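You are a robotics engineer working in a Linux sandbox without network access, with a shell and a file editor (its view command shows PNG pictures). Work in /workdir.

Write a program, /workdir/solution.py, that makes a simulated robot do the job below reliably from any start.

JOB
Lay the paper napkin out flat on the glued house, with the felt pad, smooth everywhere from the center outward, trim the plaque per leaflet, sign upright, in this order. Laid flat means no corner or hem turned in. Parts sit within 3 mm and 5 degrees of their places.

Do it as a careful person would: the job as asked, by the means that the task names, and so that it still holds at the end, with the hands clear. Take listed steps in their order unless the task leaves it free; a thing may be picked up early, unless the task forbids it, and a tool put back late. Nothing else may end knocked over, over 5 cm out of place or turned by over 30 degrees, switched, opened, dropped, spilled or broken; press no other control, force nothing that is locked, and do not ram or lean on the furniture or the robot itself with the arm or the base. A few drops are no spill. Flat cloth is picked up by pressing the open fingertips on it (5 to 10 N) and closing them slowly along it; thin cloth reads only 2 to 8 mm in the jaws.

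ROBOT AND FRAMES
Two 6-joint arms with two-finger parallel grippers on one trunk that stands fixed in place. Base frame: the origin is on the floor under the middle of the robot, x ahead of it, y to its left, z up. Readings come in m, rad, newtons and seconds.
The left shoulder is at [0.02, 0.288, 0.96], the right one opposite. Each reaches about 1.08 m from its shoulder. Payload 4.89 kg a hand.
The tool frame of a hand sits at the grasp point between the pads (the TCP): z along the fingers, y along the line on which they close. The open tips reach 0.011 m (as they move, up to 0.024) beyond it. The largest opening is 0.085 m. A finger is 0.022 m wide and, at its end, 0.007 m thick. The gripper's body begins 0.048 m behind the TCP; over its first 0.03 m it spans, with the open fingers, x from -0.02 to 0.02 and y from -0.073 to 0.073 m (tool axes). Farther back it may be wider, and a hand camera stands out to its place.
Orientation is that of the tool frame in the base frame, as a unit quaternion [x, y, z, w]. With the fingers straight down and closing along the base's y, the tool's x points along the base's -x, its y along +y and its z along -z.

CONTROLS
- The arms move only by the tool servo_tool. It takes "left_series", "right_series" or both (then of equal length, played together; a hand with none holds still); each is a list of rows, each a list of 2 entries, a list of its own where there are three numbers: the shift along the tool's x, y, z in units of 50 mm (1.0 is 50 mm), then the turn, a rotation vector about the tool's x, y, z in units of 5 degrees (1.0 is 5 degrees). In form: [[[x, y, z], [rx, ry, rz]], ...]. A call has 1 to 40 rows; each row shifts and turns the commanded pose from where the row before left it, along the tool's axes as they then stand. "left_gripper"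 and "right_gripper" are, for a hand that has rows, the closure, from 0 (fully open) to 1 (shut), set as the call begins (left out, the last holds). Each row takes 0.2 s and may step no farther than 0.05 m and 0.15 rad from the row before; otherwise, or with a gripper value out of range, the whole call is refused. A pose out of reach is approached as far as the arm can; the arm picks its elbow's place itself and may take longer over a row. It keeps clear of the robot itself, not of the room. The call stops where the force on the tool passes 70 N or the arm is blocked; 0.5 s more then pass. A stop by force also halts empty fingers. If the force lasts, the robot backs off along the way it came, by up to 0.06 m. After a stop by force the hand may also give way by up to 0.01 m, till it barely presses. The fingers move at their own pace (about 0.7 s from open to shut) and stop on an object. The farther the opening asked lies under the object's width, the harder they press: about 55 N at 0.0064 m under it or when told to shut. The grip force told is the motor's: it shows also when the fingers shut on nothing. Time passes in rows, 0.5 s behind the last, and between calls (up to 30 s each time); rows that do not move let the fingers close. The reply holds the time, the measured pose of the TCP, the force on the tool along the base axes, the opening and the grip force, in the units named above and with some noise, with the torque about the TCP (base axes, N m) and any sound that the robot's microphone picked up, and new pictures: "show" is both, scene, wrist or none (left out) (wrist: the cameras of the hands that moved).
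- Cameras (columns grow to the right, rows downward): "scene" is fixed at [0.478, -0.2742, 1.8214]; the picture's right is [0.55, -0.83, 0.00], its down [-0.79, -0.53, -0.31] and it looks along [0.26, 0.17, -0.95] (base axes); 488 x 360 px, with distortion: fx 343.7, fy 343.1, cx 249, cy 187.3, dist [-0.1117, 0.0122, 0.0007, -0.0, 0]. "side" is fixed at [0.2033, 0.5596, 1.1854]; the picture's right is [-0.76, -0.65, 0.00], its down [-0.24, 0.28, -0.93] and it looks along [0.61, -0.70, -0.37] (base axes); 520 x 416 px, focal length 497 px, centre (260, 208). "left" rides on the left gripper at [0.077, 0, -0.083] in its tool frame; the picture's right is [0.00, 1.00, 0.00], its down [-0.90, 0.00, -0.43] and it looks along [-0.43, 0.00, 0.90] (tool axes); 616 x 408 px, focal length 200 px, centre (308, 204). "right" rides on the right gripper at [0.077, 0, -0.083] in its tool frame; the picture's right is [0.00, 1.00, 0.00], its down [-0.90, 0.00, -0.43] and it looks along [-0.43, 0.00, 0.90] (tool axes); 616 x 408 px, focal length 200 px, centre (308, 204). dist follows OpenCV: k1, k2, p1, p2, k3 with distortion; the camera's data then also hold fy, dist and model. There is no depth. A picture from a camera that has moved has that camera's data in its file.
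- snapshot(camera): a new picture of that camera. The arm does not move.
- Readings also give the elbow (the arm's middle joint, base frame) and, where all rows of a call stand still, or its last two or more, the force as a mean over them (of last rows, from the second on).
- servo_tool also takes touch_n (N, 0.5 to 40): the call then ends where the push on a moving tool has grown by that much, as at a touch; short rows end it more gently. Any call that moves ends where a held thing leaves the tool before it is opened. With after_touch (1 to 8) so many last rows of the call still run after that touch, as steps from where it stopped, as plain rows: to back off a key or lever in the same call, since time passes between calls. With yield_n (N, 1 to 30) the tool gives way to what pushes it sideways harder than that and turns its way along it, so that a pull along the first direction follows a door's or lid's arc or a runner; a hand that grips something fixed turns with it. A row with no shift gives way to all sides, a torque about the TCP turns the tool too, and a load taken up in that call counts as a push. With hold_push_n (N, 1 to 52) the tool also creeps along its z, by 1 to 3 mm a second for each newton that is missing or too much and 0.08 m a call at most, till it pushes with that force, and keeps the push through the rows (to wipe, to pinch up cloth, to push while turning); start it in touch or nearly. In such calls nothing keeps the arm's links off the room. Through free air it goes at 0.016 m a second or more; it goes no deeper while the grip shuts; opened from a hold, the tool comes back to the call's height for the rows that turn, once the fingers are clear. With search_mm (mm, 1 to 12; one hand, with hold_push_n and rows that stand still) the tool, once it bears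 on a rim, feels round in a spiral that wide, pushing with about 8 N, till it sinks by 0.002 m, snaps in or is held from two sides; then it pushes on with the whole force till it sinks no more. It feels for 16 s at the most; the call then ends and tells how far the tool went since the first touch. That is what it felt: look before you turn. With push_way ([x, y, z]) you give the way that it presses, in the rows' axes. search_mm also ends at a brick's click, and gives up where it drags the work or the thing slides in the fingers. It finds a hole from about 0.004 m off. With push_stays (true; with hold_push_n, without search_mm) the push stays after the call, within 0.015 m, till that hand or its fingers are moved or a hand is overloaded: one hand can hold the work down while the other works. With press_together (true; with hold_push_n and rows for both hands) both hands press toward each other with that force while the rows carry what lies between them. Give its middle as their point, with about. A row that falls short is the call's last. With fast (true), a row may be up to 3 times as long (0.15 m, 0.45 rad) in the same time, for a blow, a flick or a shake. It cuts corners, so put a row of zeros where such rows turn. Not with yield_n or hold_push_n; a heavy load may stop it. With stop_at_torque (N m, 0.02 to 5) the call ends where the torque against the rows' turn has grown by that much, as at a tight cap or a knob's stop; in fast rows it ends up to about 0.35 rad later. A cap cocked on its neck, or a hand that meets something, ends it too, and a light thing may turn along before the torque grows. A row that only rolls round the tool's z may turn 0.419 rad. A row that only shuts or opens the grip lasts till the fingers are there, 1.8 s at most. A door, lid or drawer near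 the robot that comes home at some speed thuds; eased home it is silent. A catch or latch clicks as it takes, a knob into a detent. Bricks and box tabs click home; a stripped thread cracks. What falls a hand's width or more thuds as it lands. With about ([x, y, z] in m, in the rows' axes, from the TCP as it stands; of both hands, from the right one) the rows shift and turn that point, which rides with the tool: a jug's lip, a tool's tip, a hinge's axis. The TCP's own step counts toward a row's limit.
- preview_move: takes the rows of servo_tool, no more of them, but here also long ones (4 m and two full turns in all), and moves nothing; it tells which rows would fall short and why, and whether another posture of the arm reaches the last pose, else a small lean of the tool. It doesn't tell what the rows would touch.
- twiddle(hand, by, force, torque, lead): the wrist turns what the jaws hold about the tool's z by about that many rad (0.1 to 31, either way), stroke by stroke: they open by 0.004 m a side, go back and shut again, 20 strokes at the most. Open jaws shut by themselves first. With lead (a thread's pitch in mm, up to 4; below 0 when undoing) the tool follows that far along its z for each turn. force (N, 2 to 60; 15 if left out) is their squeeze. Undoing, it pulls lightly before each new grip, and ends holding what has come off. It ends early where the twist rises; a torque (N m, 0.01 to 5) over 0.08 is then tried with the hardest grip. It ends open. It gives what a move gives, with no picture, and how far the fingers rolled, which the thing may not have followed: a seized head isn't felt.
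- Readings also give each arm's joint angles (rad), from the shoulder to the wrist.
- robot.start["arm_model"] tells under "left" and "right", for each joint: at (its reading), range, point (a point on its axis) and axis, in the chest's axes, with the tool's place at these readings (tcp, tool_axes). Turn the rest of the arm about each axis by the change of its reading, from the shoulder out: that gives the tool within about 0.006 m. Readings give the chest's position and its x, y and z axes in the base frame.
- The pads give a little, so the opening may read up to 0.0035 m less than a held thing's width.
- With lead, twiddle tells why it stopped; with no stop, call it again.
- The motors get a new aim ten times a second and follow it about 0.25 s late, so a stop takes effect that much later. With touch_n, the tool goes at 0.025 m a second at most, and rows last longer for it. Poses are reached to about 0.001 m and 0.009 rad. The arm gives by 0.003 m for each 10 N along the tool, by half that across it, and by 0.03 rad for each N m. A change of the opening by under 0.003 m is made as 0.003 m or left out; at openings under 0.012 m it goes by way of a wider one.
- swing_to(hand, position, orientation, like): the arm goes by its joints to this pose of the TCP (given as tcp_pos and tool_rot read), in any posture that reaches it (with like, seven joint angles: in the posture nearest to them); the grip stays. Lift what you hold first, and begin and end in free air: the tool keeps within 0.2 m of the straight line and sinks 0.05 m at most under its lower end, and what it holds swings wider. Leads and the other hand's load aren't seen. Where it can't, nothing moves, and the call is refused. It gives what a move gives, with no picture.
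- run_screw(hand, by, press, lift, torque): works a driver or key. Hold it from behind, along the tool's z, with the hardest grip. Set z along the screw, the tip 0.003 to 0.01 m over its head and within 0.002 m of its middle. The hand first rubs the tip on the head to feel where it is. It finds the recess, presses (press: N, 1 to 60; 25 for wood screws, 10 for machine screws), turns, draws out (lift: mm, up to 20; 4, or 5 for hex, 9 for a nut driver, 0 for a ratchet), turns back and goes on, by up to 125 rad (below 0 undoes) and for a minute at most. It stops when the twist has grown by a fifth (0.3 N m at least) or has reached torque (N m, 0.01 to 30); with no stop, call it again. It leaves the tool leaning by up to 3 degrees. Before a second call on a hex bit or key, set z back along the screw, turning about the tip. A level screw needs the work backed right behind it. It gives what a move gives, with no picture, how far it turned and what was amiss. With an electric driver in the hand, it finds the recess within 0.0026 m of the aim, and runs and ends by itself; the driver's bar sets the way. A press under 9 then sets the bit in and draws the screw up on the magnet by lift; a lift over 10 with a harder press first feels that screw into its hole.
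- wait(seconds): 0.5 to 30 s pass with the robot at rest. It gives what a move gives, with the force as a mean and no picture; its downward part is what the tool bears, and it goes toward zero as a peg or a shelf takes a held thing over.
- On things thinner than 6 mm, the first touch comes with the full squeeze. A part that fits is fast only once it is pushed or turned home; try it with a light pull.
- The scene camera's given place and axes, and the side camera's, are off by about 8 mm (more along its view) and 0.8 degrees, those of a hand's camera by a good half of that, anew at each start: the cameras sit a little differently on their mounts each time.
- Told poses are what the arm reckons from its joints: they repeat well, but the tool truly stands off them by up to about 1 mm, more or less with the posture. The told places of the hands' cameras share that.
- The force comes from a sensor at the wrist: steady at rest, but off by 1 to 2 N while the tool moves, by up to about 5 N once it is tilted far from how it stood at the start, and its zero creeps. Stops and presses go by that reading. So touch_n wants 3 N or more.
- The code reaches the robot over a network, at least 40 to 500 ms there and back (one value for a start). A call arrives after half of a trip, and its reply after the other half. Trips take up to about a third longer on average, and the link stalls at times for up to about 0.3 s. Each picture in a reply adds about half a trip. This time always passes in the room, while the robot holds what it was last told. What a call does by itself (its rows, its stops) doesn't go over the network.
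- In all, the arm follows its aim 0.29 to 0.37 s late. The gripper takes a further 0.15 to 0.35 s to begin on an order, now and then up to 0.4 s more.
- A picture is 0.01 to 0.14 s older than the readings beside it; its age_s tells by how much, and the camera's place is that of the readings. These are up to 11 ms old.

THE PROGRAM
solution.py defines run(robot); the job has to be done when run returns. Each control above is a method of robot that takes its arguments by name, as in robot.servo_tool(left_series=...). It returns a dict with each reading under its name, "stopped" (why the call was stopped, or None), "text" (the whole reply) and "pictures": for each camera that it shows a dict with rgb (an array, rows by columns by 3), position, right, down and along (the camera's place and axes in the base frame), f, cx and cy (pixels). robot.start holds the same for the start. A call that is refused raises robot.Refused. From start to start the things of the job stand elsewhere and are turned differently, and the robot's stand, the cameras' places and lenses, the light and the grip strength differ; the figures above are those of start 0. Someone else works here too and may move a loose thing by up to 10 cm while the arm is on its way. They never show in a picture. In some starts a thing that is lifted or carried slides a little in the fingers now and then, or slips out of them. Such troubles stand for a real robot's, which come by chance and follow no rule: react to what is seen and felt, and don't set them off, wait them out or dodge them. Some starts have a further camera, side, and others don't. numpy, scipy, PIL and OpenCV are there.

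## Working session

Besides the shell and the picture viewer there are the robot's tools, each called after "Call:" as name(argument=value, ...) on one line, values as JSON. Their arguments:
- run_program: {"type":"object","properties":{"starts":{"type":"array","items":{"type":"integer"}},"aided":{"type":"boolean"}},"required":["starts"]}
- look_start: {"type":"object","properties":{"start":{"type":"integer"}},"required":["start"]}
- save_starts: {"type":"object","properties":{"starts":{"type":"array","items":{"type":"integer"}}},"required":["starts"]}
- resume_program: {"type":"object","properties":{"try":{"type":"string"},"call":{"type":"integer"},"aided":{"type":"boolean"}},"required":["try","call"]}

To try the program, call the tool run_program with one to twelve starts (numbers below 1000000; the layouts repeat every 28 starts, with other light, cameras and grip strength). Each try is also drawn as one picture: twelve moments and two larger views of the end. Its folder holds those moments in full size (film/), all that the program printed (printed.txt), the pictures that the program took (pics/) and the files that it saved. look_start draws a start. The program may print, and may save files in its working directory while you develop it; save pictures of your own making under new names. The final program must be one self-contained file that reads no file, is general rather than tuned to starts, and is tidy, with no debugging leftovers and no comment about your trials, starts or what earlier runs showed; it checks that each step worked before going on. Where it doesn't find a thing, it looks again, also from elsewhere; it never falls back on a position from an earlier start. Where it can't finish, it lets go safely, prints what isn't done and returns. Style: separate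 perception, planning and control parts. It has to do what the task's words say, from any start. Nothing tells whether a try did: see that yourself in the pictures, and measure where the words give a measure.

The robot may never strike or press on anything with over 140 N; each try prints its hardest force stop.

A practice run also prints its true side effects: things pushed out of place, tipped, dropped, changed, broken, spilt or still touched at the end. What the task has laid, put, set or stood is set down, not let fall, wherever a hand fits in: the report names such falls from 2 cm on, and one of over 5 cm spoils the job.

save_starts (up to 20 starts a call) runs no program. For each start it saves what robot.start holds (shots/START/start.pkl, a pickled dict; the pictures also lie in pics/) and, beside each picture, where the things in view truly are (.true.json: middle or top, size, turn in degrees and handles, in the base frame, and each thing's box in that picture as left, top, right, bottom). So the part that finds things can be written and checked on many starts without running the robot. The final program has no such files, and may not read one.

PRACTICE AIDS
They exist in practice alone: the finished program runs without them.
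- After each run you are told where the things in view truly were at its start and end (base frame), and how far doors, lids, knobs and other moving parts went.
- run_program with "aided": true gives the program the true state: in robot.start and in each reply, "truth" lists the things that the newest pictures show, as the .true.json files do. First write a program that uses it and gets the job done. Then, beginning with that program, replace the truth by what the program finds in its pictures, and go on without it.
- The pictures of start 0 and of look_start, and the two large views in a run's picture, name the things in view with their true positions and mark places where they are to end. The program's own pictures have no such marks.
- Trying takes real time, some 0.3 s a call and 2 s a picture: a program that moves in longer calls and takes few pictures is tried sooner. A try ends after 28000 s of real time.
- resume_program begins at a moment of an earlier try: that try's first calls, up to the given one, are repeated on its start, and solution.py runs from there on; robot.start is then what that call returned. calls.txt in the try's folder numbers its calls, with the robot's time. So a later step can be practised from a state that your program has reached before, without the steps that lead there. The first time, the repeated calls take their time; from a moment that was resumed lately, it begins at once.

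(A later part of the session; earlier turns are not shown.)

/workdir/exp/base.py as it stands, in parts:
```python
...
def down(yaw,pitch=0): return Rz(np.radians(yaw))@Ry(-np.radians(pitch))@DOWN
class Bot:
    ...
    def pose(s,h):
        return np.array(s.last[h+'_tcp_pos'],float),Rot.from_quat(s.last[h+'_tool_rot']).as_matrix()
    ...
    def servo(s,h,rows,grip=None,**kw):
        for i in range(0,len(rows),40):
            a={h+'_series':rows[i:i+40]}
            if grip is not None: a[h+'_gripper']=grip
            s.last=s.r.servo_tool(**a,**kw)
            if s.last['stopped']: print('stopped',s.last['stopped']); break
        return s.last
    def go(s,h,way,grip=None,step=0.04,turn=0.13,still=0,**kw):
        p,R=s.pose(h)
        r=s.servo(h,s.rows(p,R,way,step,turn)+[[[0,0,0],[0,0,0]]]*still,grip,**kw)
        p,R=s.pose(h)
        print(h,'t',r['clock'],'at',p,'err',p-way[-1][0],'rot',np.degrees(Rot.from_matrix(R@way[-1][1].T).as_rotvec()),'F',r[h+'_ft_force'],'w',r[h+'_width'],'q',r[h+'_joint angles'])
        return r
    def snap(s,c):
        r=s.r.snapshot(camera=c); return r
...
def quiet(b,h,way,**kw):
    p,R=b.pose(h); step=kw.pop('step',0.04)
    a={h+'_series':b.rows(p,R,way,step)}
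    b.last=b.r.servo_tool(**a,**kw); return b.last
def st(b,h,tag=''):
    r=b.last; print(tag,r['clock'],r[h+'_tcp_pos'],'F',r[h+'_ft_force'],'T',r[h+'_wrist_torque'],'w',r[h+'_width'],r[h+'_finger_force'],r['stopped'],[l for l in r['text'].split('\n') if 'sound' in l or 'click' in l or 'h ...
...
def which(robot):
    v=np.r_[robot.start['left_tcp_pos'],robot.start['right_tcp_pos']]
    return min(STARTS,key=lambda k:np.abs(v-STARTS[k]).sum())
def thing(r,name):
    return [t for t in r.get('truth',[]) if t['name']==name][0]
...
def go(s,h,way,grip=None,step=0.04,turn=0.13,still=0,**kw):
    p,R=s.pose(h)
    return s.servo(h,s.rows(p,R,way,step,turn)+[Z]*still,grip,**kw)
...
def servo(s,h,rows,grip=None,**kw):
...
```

```bash
cd /workdir; cut -c1-330 runs/010_start0/printed.txt | head -70; ls runs/010_start0/pics | grep png | tr '\n' ' '
```

```text
touch 51.0 [0.8081, -0.0772, 0.8201] F [-0.1, -0.3, 1.6] T [0.06, 0.03, 0.01] w 0.0281 54.9 stopped in row 6 (left hand): the force on the tool changed by as much as was asked; the commanded pose now lies on the row's line, as far along as the tool got []
push 2 53.8 [0.808, -0.0771, 0.82] F [-0.3, -0.3, 1.5] T [0.05, -0.01, 0.01] w 0.0281 54.8 None []
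   TRUTH {'centre': [0.804, -0.076, 0.781], 'top_z': 0.791, 'own_corners': [[0.738, -0.021, 0.786], [0.738, -0.129, 0.778], [0.839, -0.128, 0.779], [0.846, -0.025, 0.778]], 'lies_open': 1.0}
(-1, 0) 55.7 [0.8082, -0.0712, 0.82] F [-0.3, -0.5, 0.6] T [0.03, -0.02, 0.01] w 0.0281 55.0 None []
   TRUTH {'centre': [0.808, -0.067, 0.782], 'top_z': 0.795, 'own_corners': [[0.747, -0.01, 0.79], [0.743, -0.117, 0.786], [0.835, -0.118, 0.78], [0.846, -0.02, 0.788]], 'lies_open': 1.0}
(-1, 0) 57.8 [0.8091, -0.0644, 0.8202] F [-0.1, -0.8, 0.5] T [0.09, -0.02, 0.0] w 0.0281 54.8 None []
   TRUTH {'centre': [0.818, -0.047, 0.78], 'top_z': 0.789, 'own_corners': [[0.755, 0.009, 0.781], [0.754, -0.099, 0.778], [0.847, -0.098, 0.781], [0.855, 0.001, 0.78]], 'lies_open': 0.95}
   TRUTH {'centre': [0.818, -0.047, 0.78], 'top_z': 0.791, 'own_corners': [[0.755, 0.009, 0.781], [0.753, -0.098, 0.778], [0.847, -0.097, 0.779], [0.855, 0.001, 0.78]], 'lies_open': 0.95}
touch 62.4 [0.809, -0.077, 0.8201] F [-0.3, -0.5, 0.9] T [0.01, 0.02, 0.02] w 0.0281 54.5 stopped in row 7 (left hand): the force on the tool changed by as much as was asked; the commanded pose now lies on the row's line, as far along as the tool got []
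push 5 65.1 [0.8091, -0.0771, 0.8197] F [-0.2, -0.4, 5.9] T [0.14, 0.09, 0.02] w 0.0281 55.2 None []
   TRUTH {'centre': [0.819, -0.045, 0.78], 'top_z': 0.788, 'own_corners': [[0.755, 0.009, 0.777], [0.755, -0.093, 0.778], [0.848, -0.096, 0.778], [0.857, 0.003, 0.78]], 'lies_open': 0.96}
(1, 0) 66.9 [0.8082, -0.0827, 0.8199] F [-0.7, 0.9, 4.7] T [0.08, -0.07, 0.01] w 0.0281 54.6 None []
   TRUTH {'centre': [0.819, -0.046, 0.78], 'top_z': 0.787, 'own_corners': [[0.756, 0.009, 0.778], [0.755, -0.095, 0.778], [0.847, -0.097, 0.778], [0.857, 0.002, 0.78]], 'lies_open': 0.92}
(1, 0) 68.9 [0.8081, -0.0884, 0.8197] F [0.8, 2.2, 6.0] T [0.03, 0.02, 0.0] w 0.0281 54.7 None []
   TRUTH {'centre': [0.821, -0.049, 0.78], 'top_z': 0.791, 'own_corners': [[0.759, 0.008, 0.781], [0.756, -0.095, 0.783], [0.847, -0.1, 0.778], [0.861, -0.002, 0.78]], 'lies_open': 0.96}
   TRUTH {'centre': [0.821, -0.048, 0.78], 'top_z': 0.788, 'own_corners': [[0.76, 0.01, 0.778], [0.756, -0.095, 0.781], [0.846, -0.1, 0.778], [0.861, -0.002, 0.78]], 'lies_open': 0.96}
touch 73.9 [0.8088, -0.0772, 0.82] F [-0.7, 0.1, 1.4] T [-0.01, -0.09, 0.01] w 0.0281 54.5 stopped in row 7 (left hand): the force on the tool changed by as much as was asked; the commanded pose now lies on the row's line, as far along as the tool got []
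push 10 76.7 [0.809, -0.0773, 0.8196] F [0.7, -1.2, 8.9] T [-0.03, 0.08, 0.02] w 0.0281 54.7 None []
   TRUTH {'centre': [0.821, -0.048, 0.78], 'top_z': 0.788, 'own_corners': [[0.761, 0.011, 0.777], [0.756, -0.094, 0.781], [0.847, -0.101, 0.778], [0.862, -0.003, 0.78]], 'lies_open': 0.96}
(-1, 0) 78.8 [0.8071, -0.0721, 0.8197] F [-0.4, -3.8, 9.5] T [0.09, 0.06, 0.05] w 0.0281 54.6 None []
   TRUTH {'centre': [0.831, -0.011, 0.774], 'top_z': 0.792, 'own_corners': [[0.755, 0.015, 0.759], [0.791, -0.062, 0.778], [0.867, -0.055, 0.779], [0.858, 0.039, 0.758]], 'lies_open': 0.83}
(-1, 0) 80.9 [0.8091, -0.066, 0.8197] F [-1.3, -5.8, 10.1] T [0.16, 0.07, 0.09] w 0.0281 54.5 None []
   TRUTH {'centre': [0.834, -0.006, 0.775], 'top_z': 0.796, 'own_corners': [[0.758, 0.019, 0.764], [0.799, -0.045, 0.778], [0.868, -0.05, 0.779], [0.861, 0.043, 0.758]], 'lies_open': 0.8}
   TRUTH {'centre': [0.834, -0.006, 0.776], 'top_z': 0.799, 'own_corners': [[0.759, 0.021, 0.764], [0.799, -0.047, 0.791], [0.869, -0.05, 0.779], [0.861, 0.044, 0.758]], 'lies_open': 0.8}
touch 85.8 [0.8086, -0.077, 0.8196] F [0.0, -0.2, 1.1] T [-0.01, 0.01, 0.01] w 0.0281 55.2 stopped in row 8 (left hand): the force on the tool changed by as much as was asked; the commanded pose now lies on the row's line, as far along as the tool got []
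push 20 88.6 [0.809, -0.0772, 0.8193] F [-5.4, 1.7, 20.5] T [0.08, 0.15, -0.04] w 0.0281 54.5 None []
   TRUTH {'centre': [0.837, -0.01, 0.773], 'top_z': 0.79, 'own_corners': [[0.76, 0.017, 0.759], [0.801, -0.056, 0.778], [0.874, -0.053, 0.779], [0.862, 0.041, 0.758]], 'lies_open': 0.83}
(1, 0) 90.4 [0.8093, -0.0794, 0.8193] F [1.3, 7.9, 17.7] T [0.16, 0.17, -0.06] w 0.0281 54.9 None []
   TRUTH {'centre': [0.836, -0.011, 0.773], 'top_z': 0.79, 'own_corners': [[0.759, 0.016, 0.759], [0.801, -0.057, 0.778], [0.874, -0.053, 0.779], [0.861, 0.041, 0.758]], 'lies_open': 0.84}
(1, 0) 92.9 [0.8085, -0.0888, 0.8189] F [-2.4, 10.0, 21.9] T [0.0, -0.14, 0.01] w 0.0281 54.4 None []
   TRUTH {'centre': [0.835, -0.012, 0.773], 'top_z': 0.789, 'own_corners': [[0.759, 0.017, 0.76], [0.801, -0.059, 0.778], [0.872, -0.055, 0.779], [0.861, 0.04, 0.758]], 'lies_open': 0.85}
   TRUTH {'centre': [0.835, -0.012, 0.773], 'top_z': 0.789, 'own_corners': [[0.759, 0.017, 0.759], [0.801, -0.059, 0.778], [0.872, -0.055, 0.779], [0.861, 0.04, 0.758]], 'lies_open': 0.85}
touch 97.8 [0.8085, -0.0769, 0.819] F [-0.2, -0.5, 0.6] T [0.06, -0.03, 0.01] w 0.0281 54.8 stopped in row 7 (left hand): the force on the tool changed by as much as was asked; the commanded pose now lies on the row's line, as far along as the tool got []
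push 5 100.6 [0.8087, -0.077, 0.8189] F [-1.8, -0.2, 6.2] T [0.06, -0.08, 0.01] w 0.0281 54.7 None []
   TRUTH {'centre': [0.836, -0.011, 0.773], 'top_z': 0.79, 'own_corners': [[0.76, 0.017, 0.759], [0.802, -0.057, 0.778], [0.873, -0.053, 0.779], [0.862, 0.041, 0.758]], 'lies_open': 0.85}
(0, -1) 102.7 [0.8037, -0.077, 0.819] F [2.8, 0.2, 5.0] T [0.02, 0.04, 0.01] w 0.0281 54.7 None []
   TRUTH {'centre': [0.836, -0.011, 0.773], 'top_z': 0.79, 'own_corners': [[0.759, 0.017, 0.759], [0.799, -0.056, 0.778], [0.873, -0.054, 0.779], [0.862, 0.041, 0.758]], 'lies_open': 0.85}
(0, -1) 104.7 [0.7964, -0.0766, 0.819] F [3.3, -0.3, 5.1] T [0.12, 0.04, -0.06] w 0.0281 54.8 None []
   TRUTH {'centre': [0.836, -0.011, 0.773], 'top_z': 0.79, 'own_corners': [[0.759, 0.016, 0.759], [0.8, -0.057, 0.778], [0.873, -0.054, 0.779], [0.862, 0.041, 0.758]], 'lies_open': 0.85}
   TRUTH {'centre': [0.836, -0.011, 0.773], 'top_z': 0.79, 'own_corners': [[0.759, 0.016, 0.759], [0.8, -0.057, 0.778], [0.873, -0.054, 0.779], [0.862, 0.041, 0.758]], 'lies_open': 0.85}
042_right.png 047_right.png 049_right.png 051_right.png 054_right.png 059_right.png 061_right.png 063_right.png 066_right.png 071_right.png 073_right.png 075_right.png 078_right.png 083_right.png 085_right.png 087_right.png 090_right.png 095_right.png 097_right.png 099_right.png 102_right.png 
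```

```bash
cd /workdir; cat > tools/truth.py <<'E'
import json,glob,numpy as np
def things(k):
    out={}
    for f in sorted(glob.glob(f'/workdir/shots/{k}/pics/*.true.json')):
        for t in json.load(open(f))['things']:
            n=t['name']; key=n
            c=t.get('centre',t.get('top'))
            if n in('roof slat','flat tree'):
                for i in (1,2):
                    key=f'{n} {i}'
                    if key not in out or np.allclose(out[key]['centre'],c,atol=0.003): break
            out.setdefault(key,t)
    return out
if __name__=='__main__':
    for k in range(28):
        T=things(k); s=f'{k:2d}'
        for n in ('plaque','paper napkin','felt pad','snowflake disc'):
            t=T.get(n); s+=f"  {n[:6]} {t['centre'][0]:.3f},{t['centre'][1]:.3f},{t.get('yaw',0):.0f}" if t else '  --'
        print(s)
E
python3 tools/truth.py
```

```text
 0  plaque 0.821,-0.078,-92  paper  0.732,0.122,0  felt p 0.817,0.260,142  snowfl 0.628,0.052,174
 1  plaque 0.805,-0.002,-95  paper  0.732,0.222,0  felt p 0.857,0.266,-132  snowfl 0.720,0.314,-100
 2  plaque 0.861,0.017,2  paper  0.732,0.222,0  felt p 0.896,0.276,34  snowfl 0.621,0.188,-41
 3  plaque 0.777,0.014,-89  paper  0.732,0.222,0  felt p 0.902,0.368,14  snowfl 0.640,0.355,94
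 4  plaque 0.809,-0.002,-91  paper  0.732,0.222,0  felt p 0.797,0.327,149  snowfl 0.664,0.339,-132
 5  plaque 0.765,0.012,-92  paper  0.732,0.222,0  felt p 0.850,0.346,143  snowfl 0.726,0.334,167
 6  plaque 0.792,0.020,-91  paper  0.732,0.222,0  felt p 0.873,0.216,81  snowfl 0.816,0.322,162
 7  plaque 0.832,-0.108,2  paper  0.782,0.122,0  felt p 0.816,0.245,-115  snowfl 0.723,0.224,92
 8  plaque 0.787,0.000,-90  paper  0.732,0.222,0  felt p 0.786,0.362,-101  snowfl 0.907,0.202,-117
 9  plaque 0.853,-0.001,176  paper  0.732,0.222,0  felt p 0.762,0.322,109  snowfl 0.672,0.329,-127
10  plaque 0.829,-0.006,86  paper  0.732,0.222,0  felt p 0.863,0.243,-116  snowfl 0.636,0.296,93
11  plaque 0.793,-0.044,-89  paper  0.732,0.172,0  felt p 0.904,0.295,-116  snowfl 0.664,0.284,-62
12  plaque 0.796,0.005,-94  paper  0.732,0.222,0  felt p 0.860,0.344,-152  snowfl 0.738,0.309,162
13  plaque 0.782,0.014,-86  paper  0.732,0.222,0  felt p 0.667,0.341,-82  snowfl 0.623,0.239,60
14  plaque 0.842,-0.030,-88  paper  0.782,0.172,0  felt p 0.894,0.315,139  snowfl 0.786,0.314,162
15  plaque 0.856,-0.041,-90  paper  0.782,0.172,0  felt p 0.951,0.247,-100  snowfl 0.743,0.271,-21
16  plaque 0.792,0.024,-90  paper  0.732,0.222,0  felt p 0.780,0.349,2  snowfl 0.647,0.344,54
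17  plaque 0.768,-0.032,-86  paper  0.732,0.172,0  felt p 0.832,0.247,36  snowfl 0.756,0.260,-127
18  plaque 0.786,0.001,-92  paper  0.732,0.222,0  felt p 0.903,0.237,82  snowfl 0.794,0.311,-27
19  plaque 0.820,0.004,-89  paper  0.732,0.222,0  felt p 0.906,0.236,-81  snowfl 0.711,0.331,-77
20  plaque 0.817,0.014,-90  paper  0.732,0.222,0  felt p 0.900,0.327,151  snowfl 0.683,0.348,-62
21  plaque 0.799,0.011,85  paper  0.732,0.222,0  felt p 0.741,0.332,95  snowfl 0.673,0.322,97
22  plaque 0.780,0.007,-90  paper  0.732,0.222,0  felt p 0.633,0.206,104  snowfl 0.698,0.324,-5
23  plaque 0.800,-0.003,-85  paper  0.732,0.222,0  felt p 0.890,0.228,-131  snowfl 0.717,0.313,142
24  plaque 0.785,-0.036,-85  paper  0.732,0.172,0  felt p 0.862,0.278,92  snowfl 0.729,0.298,67
25  plaque 0.853,-0.041,-90  paper  0.732,0.172,0  felt p 0.719,0.279,-121  snowfl 0.650,0.294,11
26  plaque 0.824,-0.006,-88  paper  0.732,0.222,0  felt p 0.932,0.184,16  snowfl 0.679,0.343,-68
27  plaque 0.798,-0.004,-95  paper  0.732,0.222,0  felt p 0.889,0.345,57  snowfl 0.785,0.365,-49
```

```bash
cd /workdir; cat >> exp/base.py <<'E'
def wrap(a,p=180): return (a+p/2)%p-p/2
def getpad(b,h,robot,zg=0.782):
    t=thing(robot.start,'felt pad'); xy=t['centre'][:2]; yaw=wrap(t['yaw'])
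    p,R=b.pose(h)
    b.go(h,[([p[0],p[1],max(p[2],0.88)],R),([*xy,0.88],down(yaw))],grip=0.3)
    b.go(h,[([*xy,zg],down(yaw))],step=0.02,still=2)
    b.servo(h,[Z]*4,grip=1)
    b.go(h,[([*xy,0.85],down(yaw))],step=0.02)
def nap(b,cam='scene'):
    try: t=thing(b.snap(cam),'paper napkin')
    except IndexError: return None
    return t
def moved(t0,t):
    if t is None: return 'unseen'
    d=(np.array(t['own_corners'])-t0['own_corners'])*1e3
    return 'd%s top%d o%.2f'%(np.round(d[:,:2].mean(0)).astype(int).tolist(),round(t['top_z']*1e3-np.min(np.array(t['own_corners'])[:,2])*1e3),t['lies_open'])
E
cat > exp/e9.py <<'E'
def run(robot):
    b=Bot(robot); h='left'; k=which(robot)
    yaw,N,step,gap={1:(0,5,0.008,None),3:(0,2,0.008,None),4:(0,5,0.002,None),5:(0,5,0.03,None),6:(0,0,0.008,0.0012),8:(45,5,0.008,None)}[k]
    print('variant',yaw,N,step,gap)
    t0=thing(robot.start,'paper napkin')
    C=np.array(t0['own_corners'])[:2,:2].mean(0)+[0.072,0]
    getpad(b,h,robot); R=down(yaw); z=0.782
    for d in ((0,1),(0,-1),(-1,0),(1,0)):
        b.go(h,[([*C,z+0.015],R)])
        b.go(h,[([*C,z-0.01],R)],step=0.002,touch_n=3)
        if gap is None:
            b.servo(h,[Z]*3,hold_push_n=N); p,_=b.pose(h); e=p+np.r_[d,0]*0.03
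            r=quiet(b,h,[(e,R)],step=step,hold_push_n=N)
        else:
            p,_=b.pose(h); b.go(h,[(p+[0,0,gap],R)]); p,_=b.pose(h); e=p+np.r_[d,0]*0.03
            r=quiet(b,h,[(e,R)],step=step)
        F=r[h+'_ft_force']; zz=r[h+'_tcp_pos'][2]
        b.go(h,[(e+[0,0,0.04],R)],step=0.02)
        t=nap(b,'left') or nap(b); print(d,F,zz,moved(t0,t)); t0=t or t0
E
cat exp/base.py exp/e9.py > solution.py
```

```text
(no output)
```

Call:
run_program(starts=[1,3,4,5,6,8], aided=true)

```text
start 1: the program ran to its end; ended at 40 s after 28 calls; force stops 0; side effects: none; picture: runs/012_start1/film.png
truly, at the start (base frame, m): paper napkin middle [0.732, 0.222, 0.741], its own corners [[0.664, 0.276, 0.74], [0.664, 0.168, 0.74], [0.772, 0.168, 0.74], [0.773, 0.276, 0.741]], 100% lying open; glued house top [0.793, -0.001, 0.778], turned -95.0 degrees; felt pad middle [0.857, 0.266, 0.759], turned -132.0 degrees; plaque middle [0.805, -0.002, 0.759], turned -95.0 degrees; roof slat middle [0.87, -0.259, 0.756], turned 80.0 degrees; roof slat middle [0.719, -0.481, 0.756], turned 167.0 degrees; chimney middle [0.642, -0.357, 0.755], turned -8.0 degrees; flat tree middle [0.774, -0.243, 0.753], turned -72.0 degrees; flat tree middle [0.731, -0.349, 0.753], turned 28.0 degrees; star middle [0.673, -0.212, 0.75], turned -96.0 degrees; snowflake disc middle [0.72, 0.314, 0.75], turned -100.0 degrees; noel sign middle [0.952, -0.396, 0.75], turned 171.0 degrees; gold tree middle [0.677, 0.407, 0.772], turned 180.0 degrees; tiny house middle [0.677, 0.475, 0.773], turned -84.0 degrees
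truly, at the end (base frame, m): paper napkin middle [0.748, 0.159, 0.756], its own corners [[0.673, 0.2, 0.745], [0.697, 0.119, 0.805], [0.795, 0.132, 0.775], [0.78, 0.206, 0.743]], 82% lying open; glued house top [0.793, -0.001, 0.778], turned -95.0 degrees; felt pad middle [0.765, 0.223, 0.797], turned 180.0 degrees; plaque middle [0.805, -0.002, 0.759], turned -95.0 degrees; roof slat middle [0.87, -0.259, 0.756], turned 80.0 degrees; roof slat middle [0.719, -0.481, 0.756], turned 167.0 degrees; chimney middle [0.642, -0.357, 0.755], turned -8.0 degrees; flat tree middle [0.774, -0.243, 0.753], turned -72.0 degrees; flat tree middle [0.731, -0.349, 0.753], turned 28.0 degrees; star middle [0.673, -0.212, 0.75], turned -96.0 degrees; snowflake disc middle [0.72, 0.314, 0.75], turned -100.0 degrees; noel sign middle [0.952, -0.396, 0.75], turned 171.0 degrees; gold tree middle [0.677, 0.407, 0.772], turned 180.0 degrees; tiny house middle [0.677, 0.475, 0.773], turned -84.0 degrees; white tray middle [0.84, 0.525, 0.751], turned -90.0 degrees; favor base middle [0.675, 0.58, 0.753], turned -90.0 degrees
variant 0 5 0.008 None
(0, 1) [-1.1, -1.9, 5.1] 0.7822 d[3, 33] top27 o1.00
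(0, -1) [-0.8, 1.3, 4.4] 0.7824 d[15, -91] top62 o0.82
(-1, 0) [1.4, -0.7, 4.5] 0.7821 d[0, 0] top62 o0.82
(1, 0) [-3.1, 0.8, 5.2] 0.7823 d[0, 0] top62 o0.82

start 3: the program ran to its end; ended at 49 s after 28 calls; force stops 0; side effects: none; picture: runs/012_start3/film.png
truly, at the start (base frame, m): paper napkin middle [0.732, 0.222, 0.741], its own corners [[0.664, 0.276, 0.74], [0.664, 0.168, 0.74], [0.772, 0.168, 0.74], [0.773, 0.276, 0.741]], 100% lying open; glued house top [0.765, 0.014, 0.778], turned -89.0 degrees; felt pad middle [0.902, 0.368, 0.759], turned 14.0 degrees; plaque middle [0.777, 0.014, 0.759], turned -89.0 degrees; roof slat middle [0.832, -0.328, 0.756], turned 160.0 degrees; roof slat middle [0.716, -0.399, 0.756], turned -58.0 degrees; chimney middle [0.67, -0.194, 0.755], turned 4.0 degrees; flat tree middle [0.771, -0.221, 0.753], turned -179.0 degrees; flat tree middle [0.929, -0.195, 0.753], turned -35.0 degrees; star middle [0.84, -0.427, 0.75], turned 75.0 degrees; snowflake disc middle [0.64, 0.355, 0.75], turned 94.0 degrees; noel sign middle [0.682, -0.489, 0.75], turned 178.0 degrees; gold tree middle [0.677, 0.407, 0.772], turned 180.0 degrees
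truly, at the end (base frame, m): paper napkin middle [0.732, 0.24, 0.741], its own corners [[0.665, 0.295, 0.74], [0.663, 0.187, 0.74], [0.772, 0.185, 0.74], [0.773, 0.293, 0.741]], 100% lying open; glued house top [0.765, 0.014, 0.778], turned -89.0 degrees; felt pad middle [0.767, 0.222, 0.799], turned 0.0 degrees; plaque middle [0.777, 0.014, 0.759], turned -89.0 degrees; roof slat middle [0.832, -0.328, 0.756], turned 160.0 degrees; roof slat middle [0.716, -0.399, 0.756], turned -58.0 degrees; chimney middle [0.67, -0.194, 0.755], turned 4.0 degrees; flat tree middle [0.771, -0.221, 0.753], turned -179.0 degrees; flat tree middle [0.929, -0.195, 0.753], turned -35.0 degrees; star middle [0.84, -0.427, 0.75], turned 75.0 degrees; snowflake disc middle [0.64, 0.355, 0.75], turned 94.0 degrees; noel sign middle [0.682, -0.489, 0.75], turned 178.0 degrees; gold tree middle [0.677, 0.407, 0.772], turned 180.0 degrees; tiny house middle [0.677, 0.475, 0.773], turned -84.0 degrees; white tray middle [0.84, 0.525, 0.751], turned -90.0 degrees; favor base middle [0.675, 0.58, 0.753], turned -90.0 degrees
variant 0 2 0.008 None
(0, 1) [-0.7, -0.3, 0.2] 0.7828 d[-2, 28] top3 o1.00
(0, -1) [-0.3, 1.9, 2.5] 0.7826 d[1, -21] top3 o1.00
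(-1, 0) [0.8, 0.4, 3.5] 0.7825 d[-26, -1] top3 o1.00
(1, 0) [-0.6, -0.3, 2.0] 0.7826 d[27, 12] top3 o1.00

start 4: the program ran to its end; ended at 54 s after 28 calls; force stops 0; side effects: none; picture: runs/012_start4/film.png
truly, at the start (base frame, m): paper napkin middle [0.732, 0.222, 0.741], its own corners [[0.664, 0.276, 0.74], [0.664, 0.168, 0.74], [0.772, 0.168, 0.74], [0.773, 0.276, 0.741]], 100% lying open; glued house top [0.797, -0.001, 0.778], turned -91.0 degrees; felt pad middle [0.797, 0.327, 0.759], turned 149.0 degrees; plaque middle [0.809, -0.002, 0.759], turned -91.0 degrees; roof slat middle [0.644, -0.235, 0.756], turned 111.0 degrees; roof slat middle [0.805, -0.454, 0.756], turned -83.0 degrees; chimney middle [0.682, -0.473, 0.755], turned 59.0 degrees; flat tree middle [0.928, -0.213, 0.753], turned -66.0 degrees; flat tree middle [0.891, -0.331, 0.753], turned 125.0 degrees; star middle [0.693, -0.367, 0.75], turned -150.0 degrees; snowflake disc middle [0.664, 0.339, 0.75], turned -132.0 degrees; noel sign middle [0.749, -0.261, 0.75], turned -117.0 degrees
truly, at the end (base frame, m): paper napkin middle [0.727, 0.291, 0.744], its own corners [[0.656, 0.304, 0.759], [0.678, 0.223, 0.747], [0.78, 0.252, 0.74], [0.75, 0.353, 0.742]], 100% lying open; glued house top [0.797, -0.001, 0.778], turned -91.0 degrees; felt pad middle [0.766, 0.222, 0.797], turned -180.0 degrees; plaque middle [0.809, -0.002, 0.759], turned -91.0 degrees; roof slat middle [0.644, -0.235, 0.756], turned 111.0 degrees; roof slat middle [0.805, -0.454, 0.756], turned -83.0 degrees; chimney middle [0.682, -0.473, 0.755], turned 59.0 degrees; flat tree middle [0.928, -0.213, 0.753], turned -66.0 degrees; flat tree middle [0.891, -0.331, 0.753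], turned 125.0 degrees; star middle [0.693, -0.367, 0.75], turned -150.0 degrees; snowflake disc middle [0.664, 0.339, 0.75], turned -132.0 degrees; noel sign middle [0.749, -0.261, 0.75], turned -117.0 degrees; gold tree middle [0.677, 0.407, 0.772], turned 180.0 degrees; tiny house middle [0.677, 0.475, 0.773], turned -84.0 degrees; white tray middle [0.84, 0.525, 0.751], turned -90.0 degrees; favor base middle [0.675, 0.58, 0.753], turned -90.0 degrees
variant 0 5 0.002 None
(0, 1) [-0.6, -2.8, 5.9] 0.7815 d[12, 70] top18 o1.00
(0, -1) [-1.2, 2.9, 6.3] 0.7816 d[-4, -10] top18 o1.00
(-1, 0) [3.3, -1.5, 6.5] 0.7814 d[-15, -2] top19 o1.00
(1, 0) [-2.4, -1.1, 4.1] 0.7813 d[4, 3] top19 o1.00

start 5: the program ran to its end; ended at 39 s after 28 calls; force stops 0; side effects: none; picture: runs/012_start5/film.png
truly, at the start (base frame, m): paper napkin middle [0.732, 0.222, 0.741], its own corners [[0.664, 0.276, 0.74], [0.664, 0.168, 0.74], [0.772, 0.168, 0.74], [0.773, 0.276, 0.741]], 100% lying open; glued house top [0.753, 0.012, 0.778], turned -92.0 degrees; felt pad middle [0.85, 0.346, 0.759], turned 143.0 degrees; plaque middle [0.765, 0.012, 0.759], turned -92.0 degrees; roof slat middle [0.633, -0.208, 0.756], turned -87.0 degrees; roof slat middle [0.778, -0.456, 0.756], turned -169.0 degrees; chimney middle [0.709, -0.346, 0.755], turned -44.0 degrees; flat tree middle [0.773, -0.193, 0.753], turned -178.0 degrees; flat tree middle [0.883, -0.365, 0.753], turned 95.0 degrees; star middle [0.885, -0.197, 0.75], turned -171.0 degrees; snowflake disc middle [0.726, 0.334, 0.75], turned 167.0 degrees; noel sign middle [0.692, -0.2, 0.75], turned -87.0 degrees; gold tree middle [0.677, 0.407, 0.772], turned 180.0 degrees; tiny house middle [0.677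, 0.475, 0.773], turned -84.0 degrees
truly, at the end (base frame, m): paper napkin middle [0.737, 0.147, 0.757], its own corners [[0.67, 0.191, 0.74], [0.674, 0.151, 0.758], [0.78, 0.124, 0.758], [0.778, 0.187, 0.74]], 81% lying open; glued house top [0.753, 0.012, 0.778], turned -92.0 degrees; felt pad middle [0.767, 0.223, 0.797], turned -180.0 degrees; plaque middle [0.765, 0.012, 0.759], turned -92.0 degrees; roof slat middle [0.633, -0.208, 0.756], turned -87.0 degrees; roof slat middle [0.778, -0.456, 0.756], turned -169.0 degrees; chimney middle [0.709, -0.346, 0.755], turned -44.0 degrees; flat tree middle [0.773, -0.193, 0.753], turned -178.0 degrees; flat tree middle [0.883, -0.365, 0.753], turned 95.0 degrees; star middle [0.885, -0.197, 0.75], turned -171.0 degrees; snowflake disc middle [0.726, 0.334, 0.75], turned 167.0 degrees; noel sign middle [0.692, -0.2, 0.75], turned -87.0 degrees; gold tree middle [0.677, 0.407, 0.772], turned 180.0 degrees; tiny house middle [0.677, 0.475, 0.773], turned -84.0 degrees; white tray middle [0.84, 0.525, 0.751], turned -90.0 degrees; favor base middle [0.675, 0.58, 0.753], turned -90.0 degrees
variant 0 5 0.03 None
(0, 1) [0.2, -2.5, 4.8] 0.7825 d[5, -31] top29 o0.92
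(0, -1) [0.2, 4.0, 4.8] 0.7824 d[2, -28] top34 o0.81
(-1, 0) [2.5, -0.1, 4.1] 0.7823 d[0, 0] top34 o0.81
(1, 0) [-3.0, 1.8, 7.3] 0.7824 d[0, 0] top34 o0.81

start 6: the program ran to its end; ended at 44 s after 28 calls; force stops 0; side effects: none; picture: runs/012_start6/film.png
truly, at the start (base frame, m): paper napkin middle [0.732, 0.222, 0.741], its own corners [[0.664, 0.276, 0.74], [0.664, 0.168, 0.74], [0.772, 0.168, 0.74], [0.773, 0.276, 0.741]], 100% lying open; glued house top [0.78, 0.021, 0.778], turned -91.0 degrees; felt pad middle [0.873, 0.216, 0.759], turned 81.0 degrees; plaque middle [0.792, 0.02, 0.759], turned -91.0 degrees; roof slat middle [0.711, -0.258, 0.756], turned -85.0 degrees; roof slat middle [0.683, -0.412, 0.756], turned -92.0 degrees; chimney middle [0.835, -0.45, 0.755], turned -145.0 degrees; flat tree middle [0.815, -0.188, 0.753], turned 85.0 degrees; flat tree middle [0.627, -0.365, 0.753], turned 178.0 degrees; star middle [0.993, -0.17, 0.75], turned 5.0 degrees; snowflake disc middle [0.816, 0.322, 0.75], turned 162.0 degrees; noel sign middle [0.932, -0.369, 0.75], turned -169.0 degrees; gold tree middle [0.677, 0.407, 0.772], turned 180.0 degrees
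truly, at the end (base frame, m): paper napkin middle [0.75, 0.207, 0.743], its own corners [[0.695, 0.273, 0.74], [0.673, 0.168, 0.74], [0.782, 0.156, 0.74], [0.801, 0.25, 0.741]], 100% lying open; glued house top [0.78, 0.021, 0.778], turned -91.0 degrees; felt pad middle [0.766, 0.222, 0.802], turned 0.0 degrees; plaque middle [0.792, 0.02, 0.759], turned -91.0 degrees; roof slat middle [0.711, -0.258, 0.756], turned -85.0 degrees; roof slat middle [0.683, -0.412, 0.756], turned -92.0 degrees; chimney middle [0.835, -0.45, 0.755], turned -145.0 degrees; flat tree middle [0.815, -0.188, 0.753], turned 85.0 degrees; flat tree middle [0.627, -0.365, 0.753], turned 178.0 degrees; star middle [0.993, -0.17, 0.75], turned 5.0 degrees; snowflake disc middle [0.816, 0.322, 0.75], turned 162.0 degrees; noel sign middle [0.932, -0.369, 0.75], turned -169.0 degrees; gold tree middle [0.677, 0.407, 0.772], turned 180.0 degrees; tiny house middle [0.677, 0.475, 0.773], turned -84.0 degrees; white tray middle [0.84, 0.525, 0.751], turned -90.0 degrees; leaflet middle [1.101, 0.11, 0.873], turned -98.0 degrees
variant 0 0 0.008 0.0012
(0, 1) [-0.3, -0.1, -0.5] 0.7843 d[1, -11] top3 o1.00
(0, -1) [-0.2, 0.1, -0.2] 0.7844 d[0, 0] top3 o1.00
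(-1, 0) [-0.1, -0.2, 1.0] 0.7839 d[5, -2] top11 o1.00
(1, 0) [-0.8, 0.3, 0.1] 0.7835 d[14, 2] top15 o1.00

start 8: the program ran to its end; ended at 47 s after 28 calls; force stops 0; side effects: none; picture: runs/012_start8/film.png
truly, at the start (base frame, m): paper napkin middle [0.732, 0.222, 0.741], its own corners [[0.664, 0.276, 0.74], [0.664, 0.168, 0.74], [0.772, 0.168, 0.74], [0.773, 0.276, 0.741]], 100% lying open; glued house top [0.775, 0.0, 0.778], turned -90.0 degrees; felt pad middle [0.786, 0.362, 0.759], turned -101.0 degrees; plaque middle [0.787, 0.0, 0.759], turned -90.0 degrees; roof slat middle [0.937, -0.246, 0.756], turned 132.0 degrees; roof slat middle [0.867, -0.412, 0.756], turned -168.0 degrees; chimney middle [0.724, -0.301, 0.755], turned -180.0 degrees; flat tree middle [0.774, -0.197, 0.753], turned 175.0 degrees; flat tree middle [0.785, -0.304, 0.753], turned -1.0 degrees; star middle [0.647, -0.288, 0.75], turned -20.0 degrees; snowflake disc middle [0.907, 0.202, 0.75], turned -117.0 degrees; noel sign middle [0.679, -0.18, 0.75], turned -20.0 degrees; gold tree middle [0.677, 0.407, 0.772], turned 180.0 degrees; tiny house middle [0.677, 0.475, 0.773], turned -84.0 degrees
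truly, at the end (base frame, m): paper napkin middle [0.651, 0.274, 0.741], its own corners [[0.574, 0.312, 0.737], [0.599, 0.207, 0.74], [0.697, 0.231, 0.741], [0.68, 0.335, 0.74]], 100% lying open; glued house top [0.775, 0.0, 0.778], turned -90.0 degrees; felt pad middle [0.767, 0.222, 0.798], turned -135.0 degrees; plaque middle [0.787, 0.0, 0.759], turned -90.0 degrees; roof slat middle [0.937, -0.246, 0.756], turned 132.0 degrees; roof slat middle [0.867, -0.412, 0.756], turned -168.0 degrees; chimney middle [0.724, -0.301, 0.755], turned -180.0 degrees; flat tree middle [0.774, -0.197, 0.753], turned 175.0 degrees; flat tree middle [0.785, -0.304, 0.753], turned -1.0 degrees; star middle [0.647, -0.288, 0.75], turned -20.0 degrees; snowflake disc middle [0.907, 0.202, 0.75], turned -117.0 degrees; noel sign middle [0.679, -0.18, 0.75], turned -20.0 degrees; gold tree middle [0.677, 0.407, 0.772], turned 180.0 degrees; tiny house middle [0.677, 0.475, 0.773], turned -84.0 degrees; white tray middle [0.84, 0.525, 0.751], turned -90.0 degrees; leaflet middle [1.093, 0.061, 0.873], turned -96.0 degrees
variant 45 5 0.008 None
(0, 1) [1.7, -1.2, 5.3] 0.782 d[-25, 56] top3 o1.00
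(0, -1) [0.0, 2.9, 5.6] 0.782 d[-3, -31] top3 o1.00
(-1, 0) [2.4, 0.0, 4.4] 0.782 d[-53, 24] top11 o1.00
(1, 0) [-2.9, 0.5, 5.3] 0.7819 d[0, 0] top11 o1.00
```

```bash
cd /workdir; cat >> exp/base.py <<'E'
def tipext(w): return np.interp(w,[0,17,25,34,42.5,51,59,68,77,85],[23.9,24.3,24.1,23.4,21.9,20.6,19.1,16.8,13.8,10.9])/1e3
def hold(b,h,xy,z,yaw,pitch,w,N):
    R=down(yaw,pitch); a=np.radians(pitch)
    # lowest edge of the tips on the point
    off=R@np.array([0.011*(1 if pitch>0 else -1 if pitch<0 else 0)*-1,0,tipext(w)])
    off2=R@np.array([0.011*(1 if pitch>0 else -1 if pitch<0 else 0),0,tipext(w)])
    off=off if off[2]<off2[2] else off2
    p=np.r_[xy,z]-off
    b.go(h,[(p+[0,0,0.06],R)],grip=1-w/85)
    b.go(h,[(p+[0,0,0.008],R)],step=0.02)
    b.go(h,[(p+[0,0,-0.01],R)],step=0.002,touch_n=4)
    way=list(R.T@[0,0,-1.])
    b.servo(h,[Z]*5,hold_push_n=N,push_way=way,push_stays=True); st(b,h,'hold')
E
cat > exp/e10.py <<'E'
def run(robot):
    b=Bot(robot); h='left'; k=which(robot)
    yaw,N,w,H={1:(0,2,0,10),3:(0,5,0,10),4:(0,2,60,10),5:(0,5,60,10),6:(90,5,60,10),8:(90,3,60,25)}[k]
    print('variant',yaw,N,w,H)
    t0=thing(robot.start,'paper napkin')
    C=np.array(t0['own_corners'])[:2,:2].mean(0)+[0.072,0]
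    getpad(b,h,robot); R=down(yaw); z=0.782; step=0.008
    b.go(h,[([C[0],C[1]+0.1,0.85],R)])
    b.go('right',[([0.7,-0.1,0.92],down(70,45))])
    hold(b,'right',C+[-0.01,-0.042],0.74,90,50,w,H)
    t=nap(b,'right'); print('held',moved(t0,t)); t0=t
    C=C+[0,0.01]
    for d in ((0,1),(-1,0.5),(1,0.2),(0,1)):
        b.go(h,[([*C,z+0.015],R)])
        b.go(h,[([*C,z-0.01],R)],step=0.002,touch_n=3)
        b.servo(h,[Z]*3,hold_push_n=N); p,_=b.pose(h); e=p+np.r_[d,0]*0.04
        r=quiet(b,h,[(e,R)],step=step,hold_push_n=N)
        F=r[h+'_ft_force']; zz=r[h+'_tcp_pos'][2]
        b.go(h,[(e+[0,0,0.03],R)],step=0.02)
        t=nap(b,'right') or nap(b); print(d,F,zz,r['right_ft_force'],moved(t0,t)); t0=t or t0
E
cat exp/base.py exp/e10.py > solution.py
```

```text
(no output)
```

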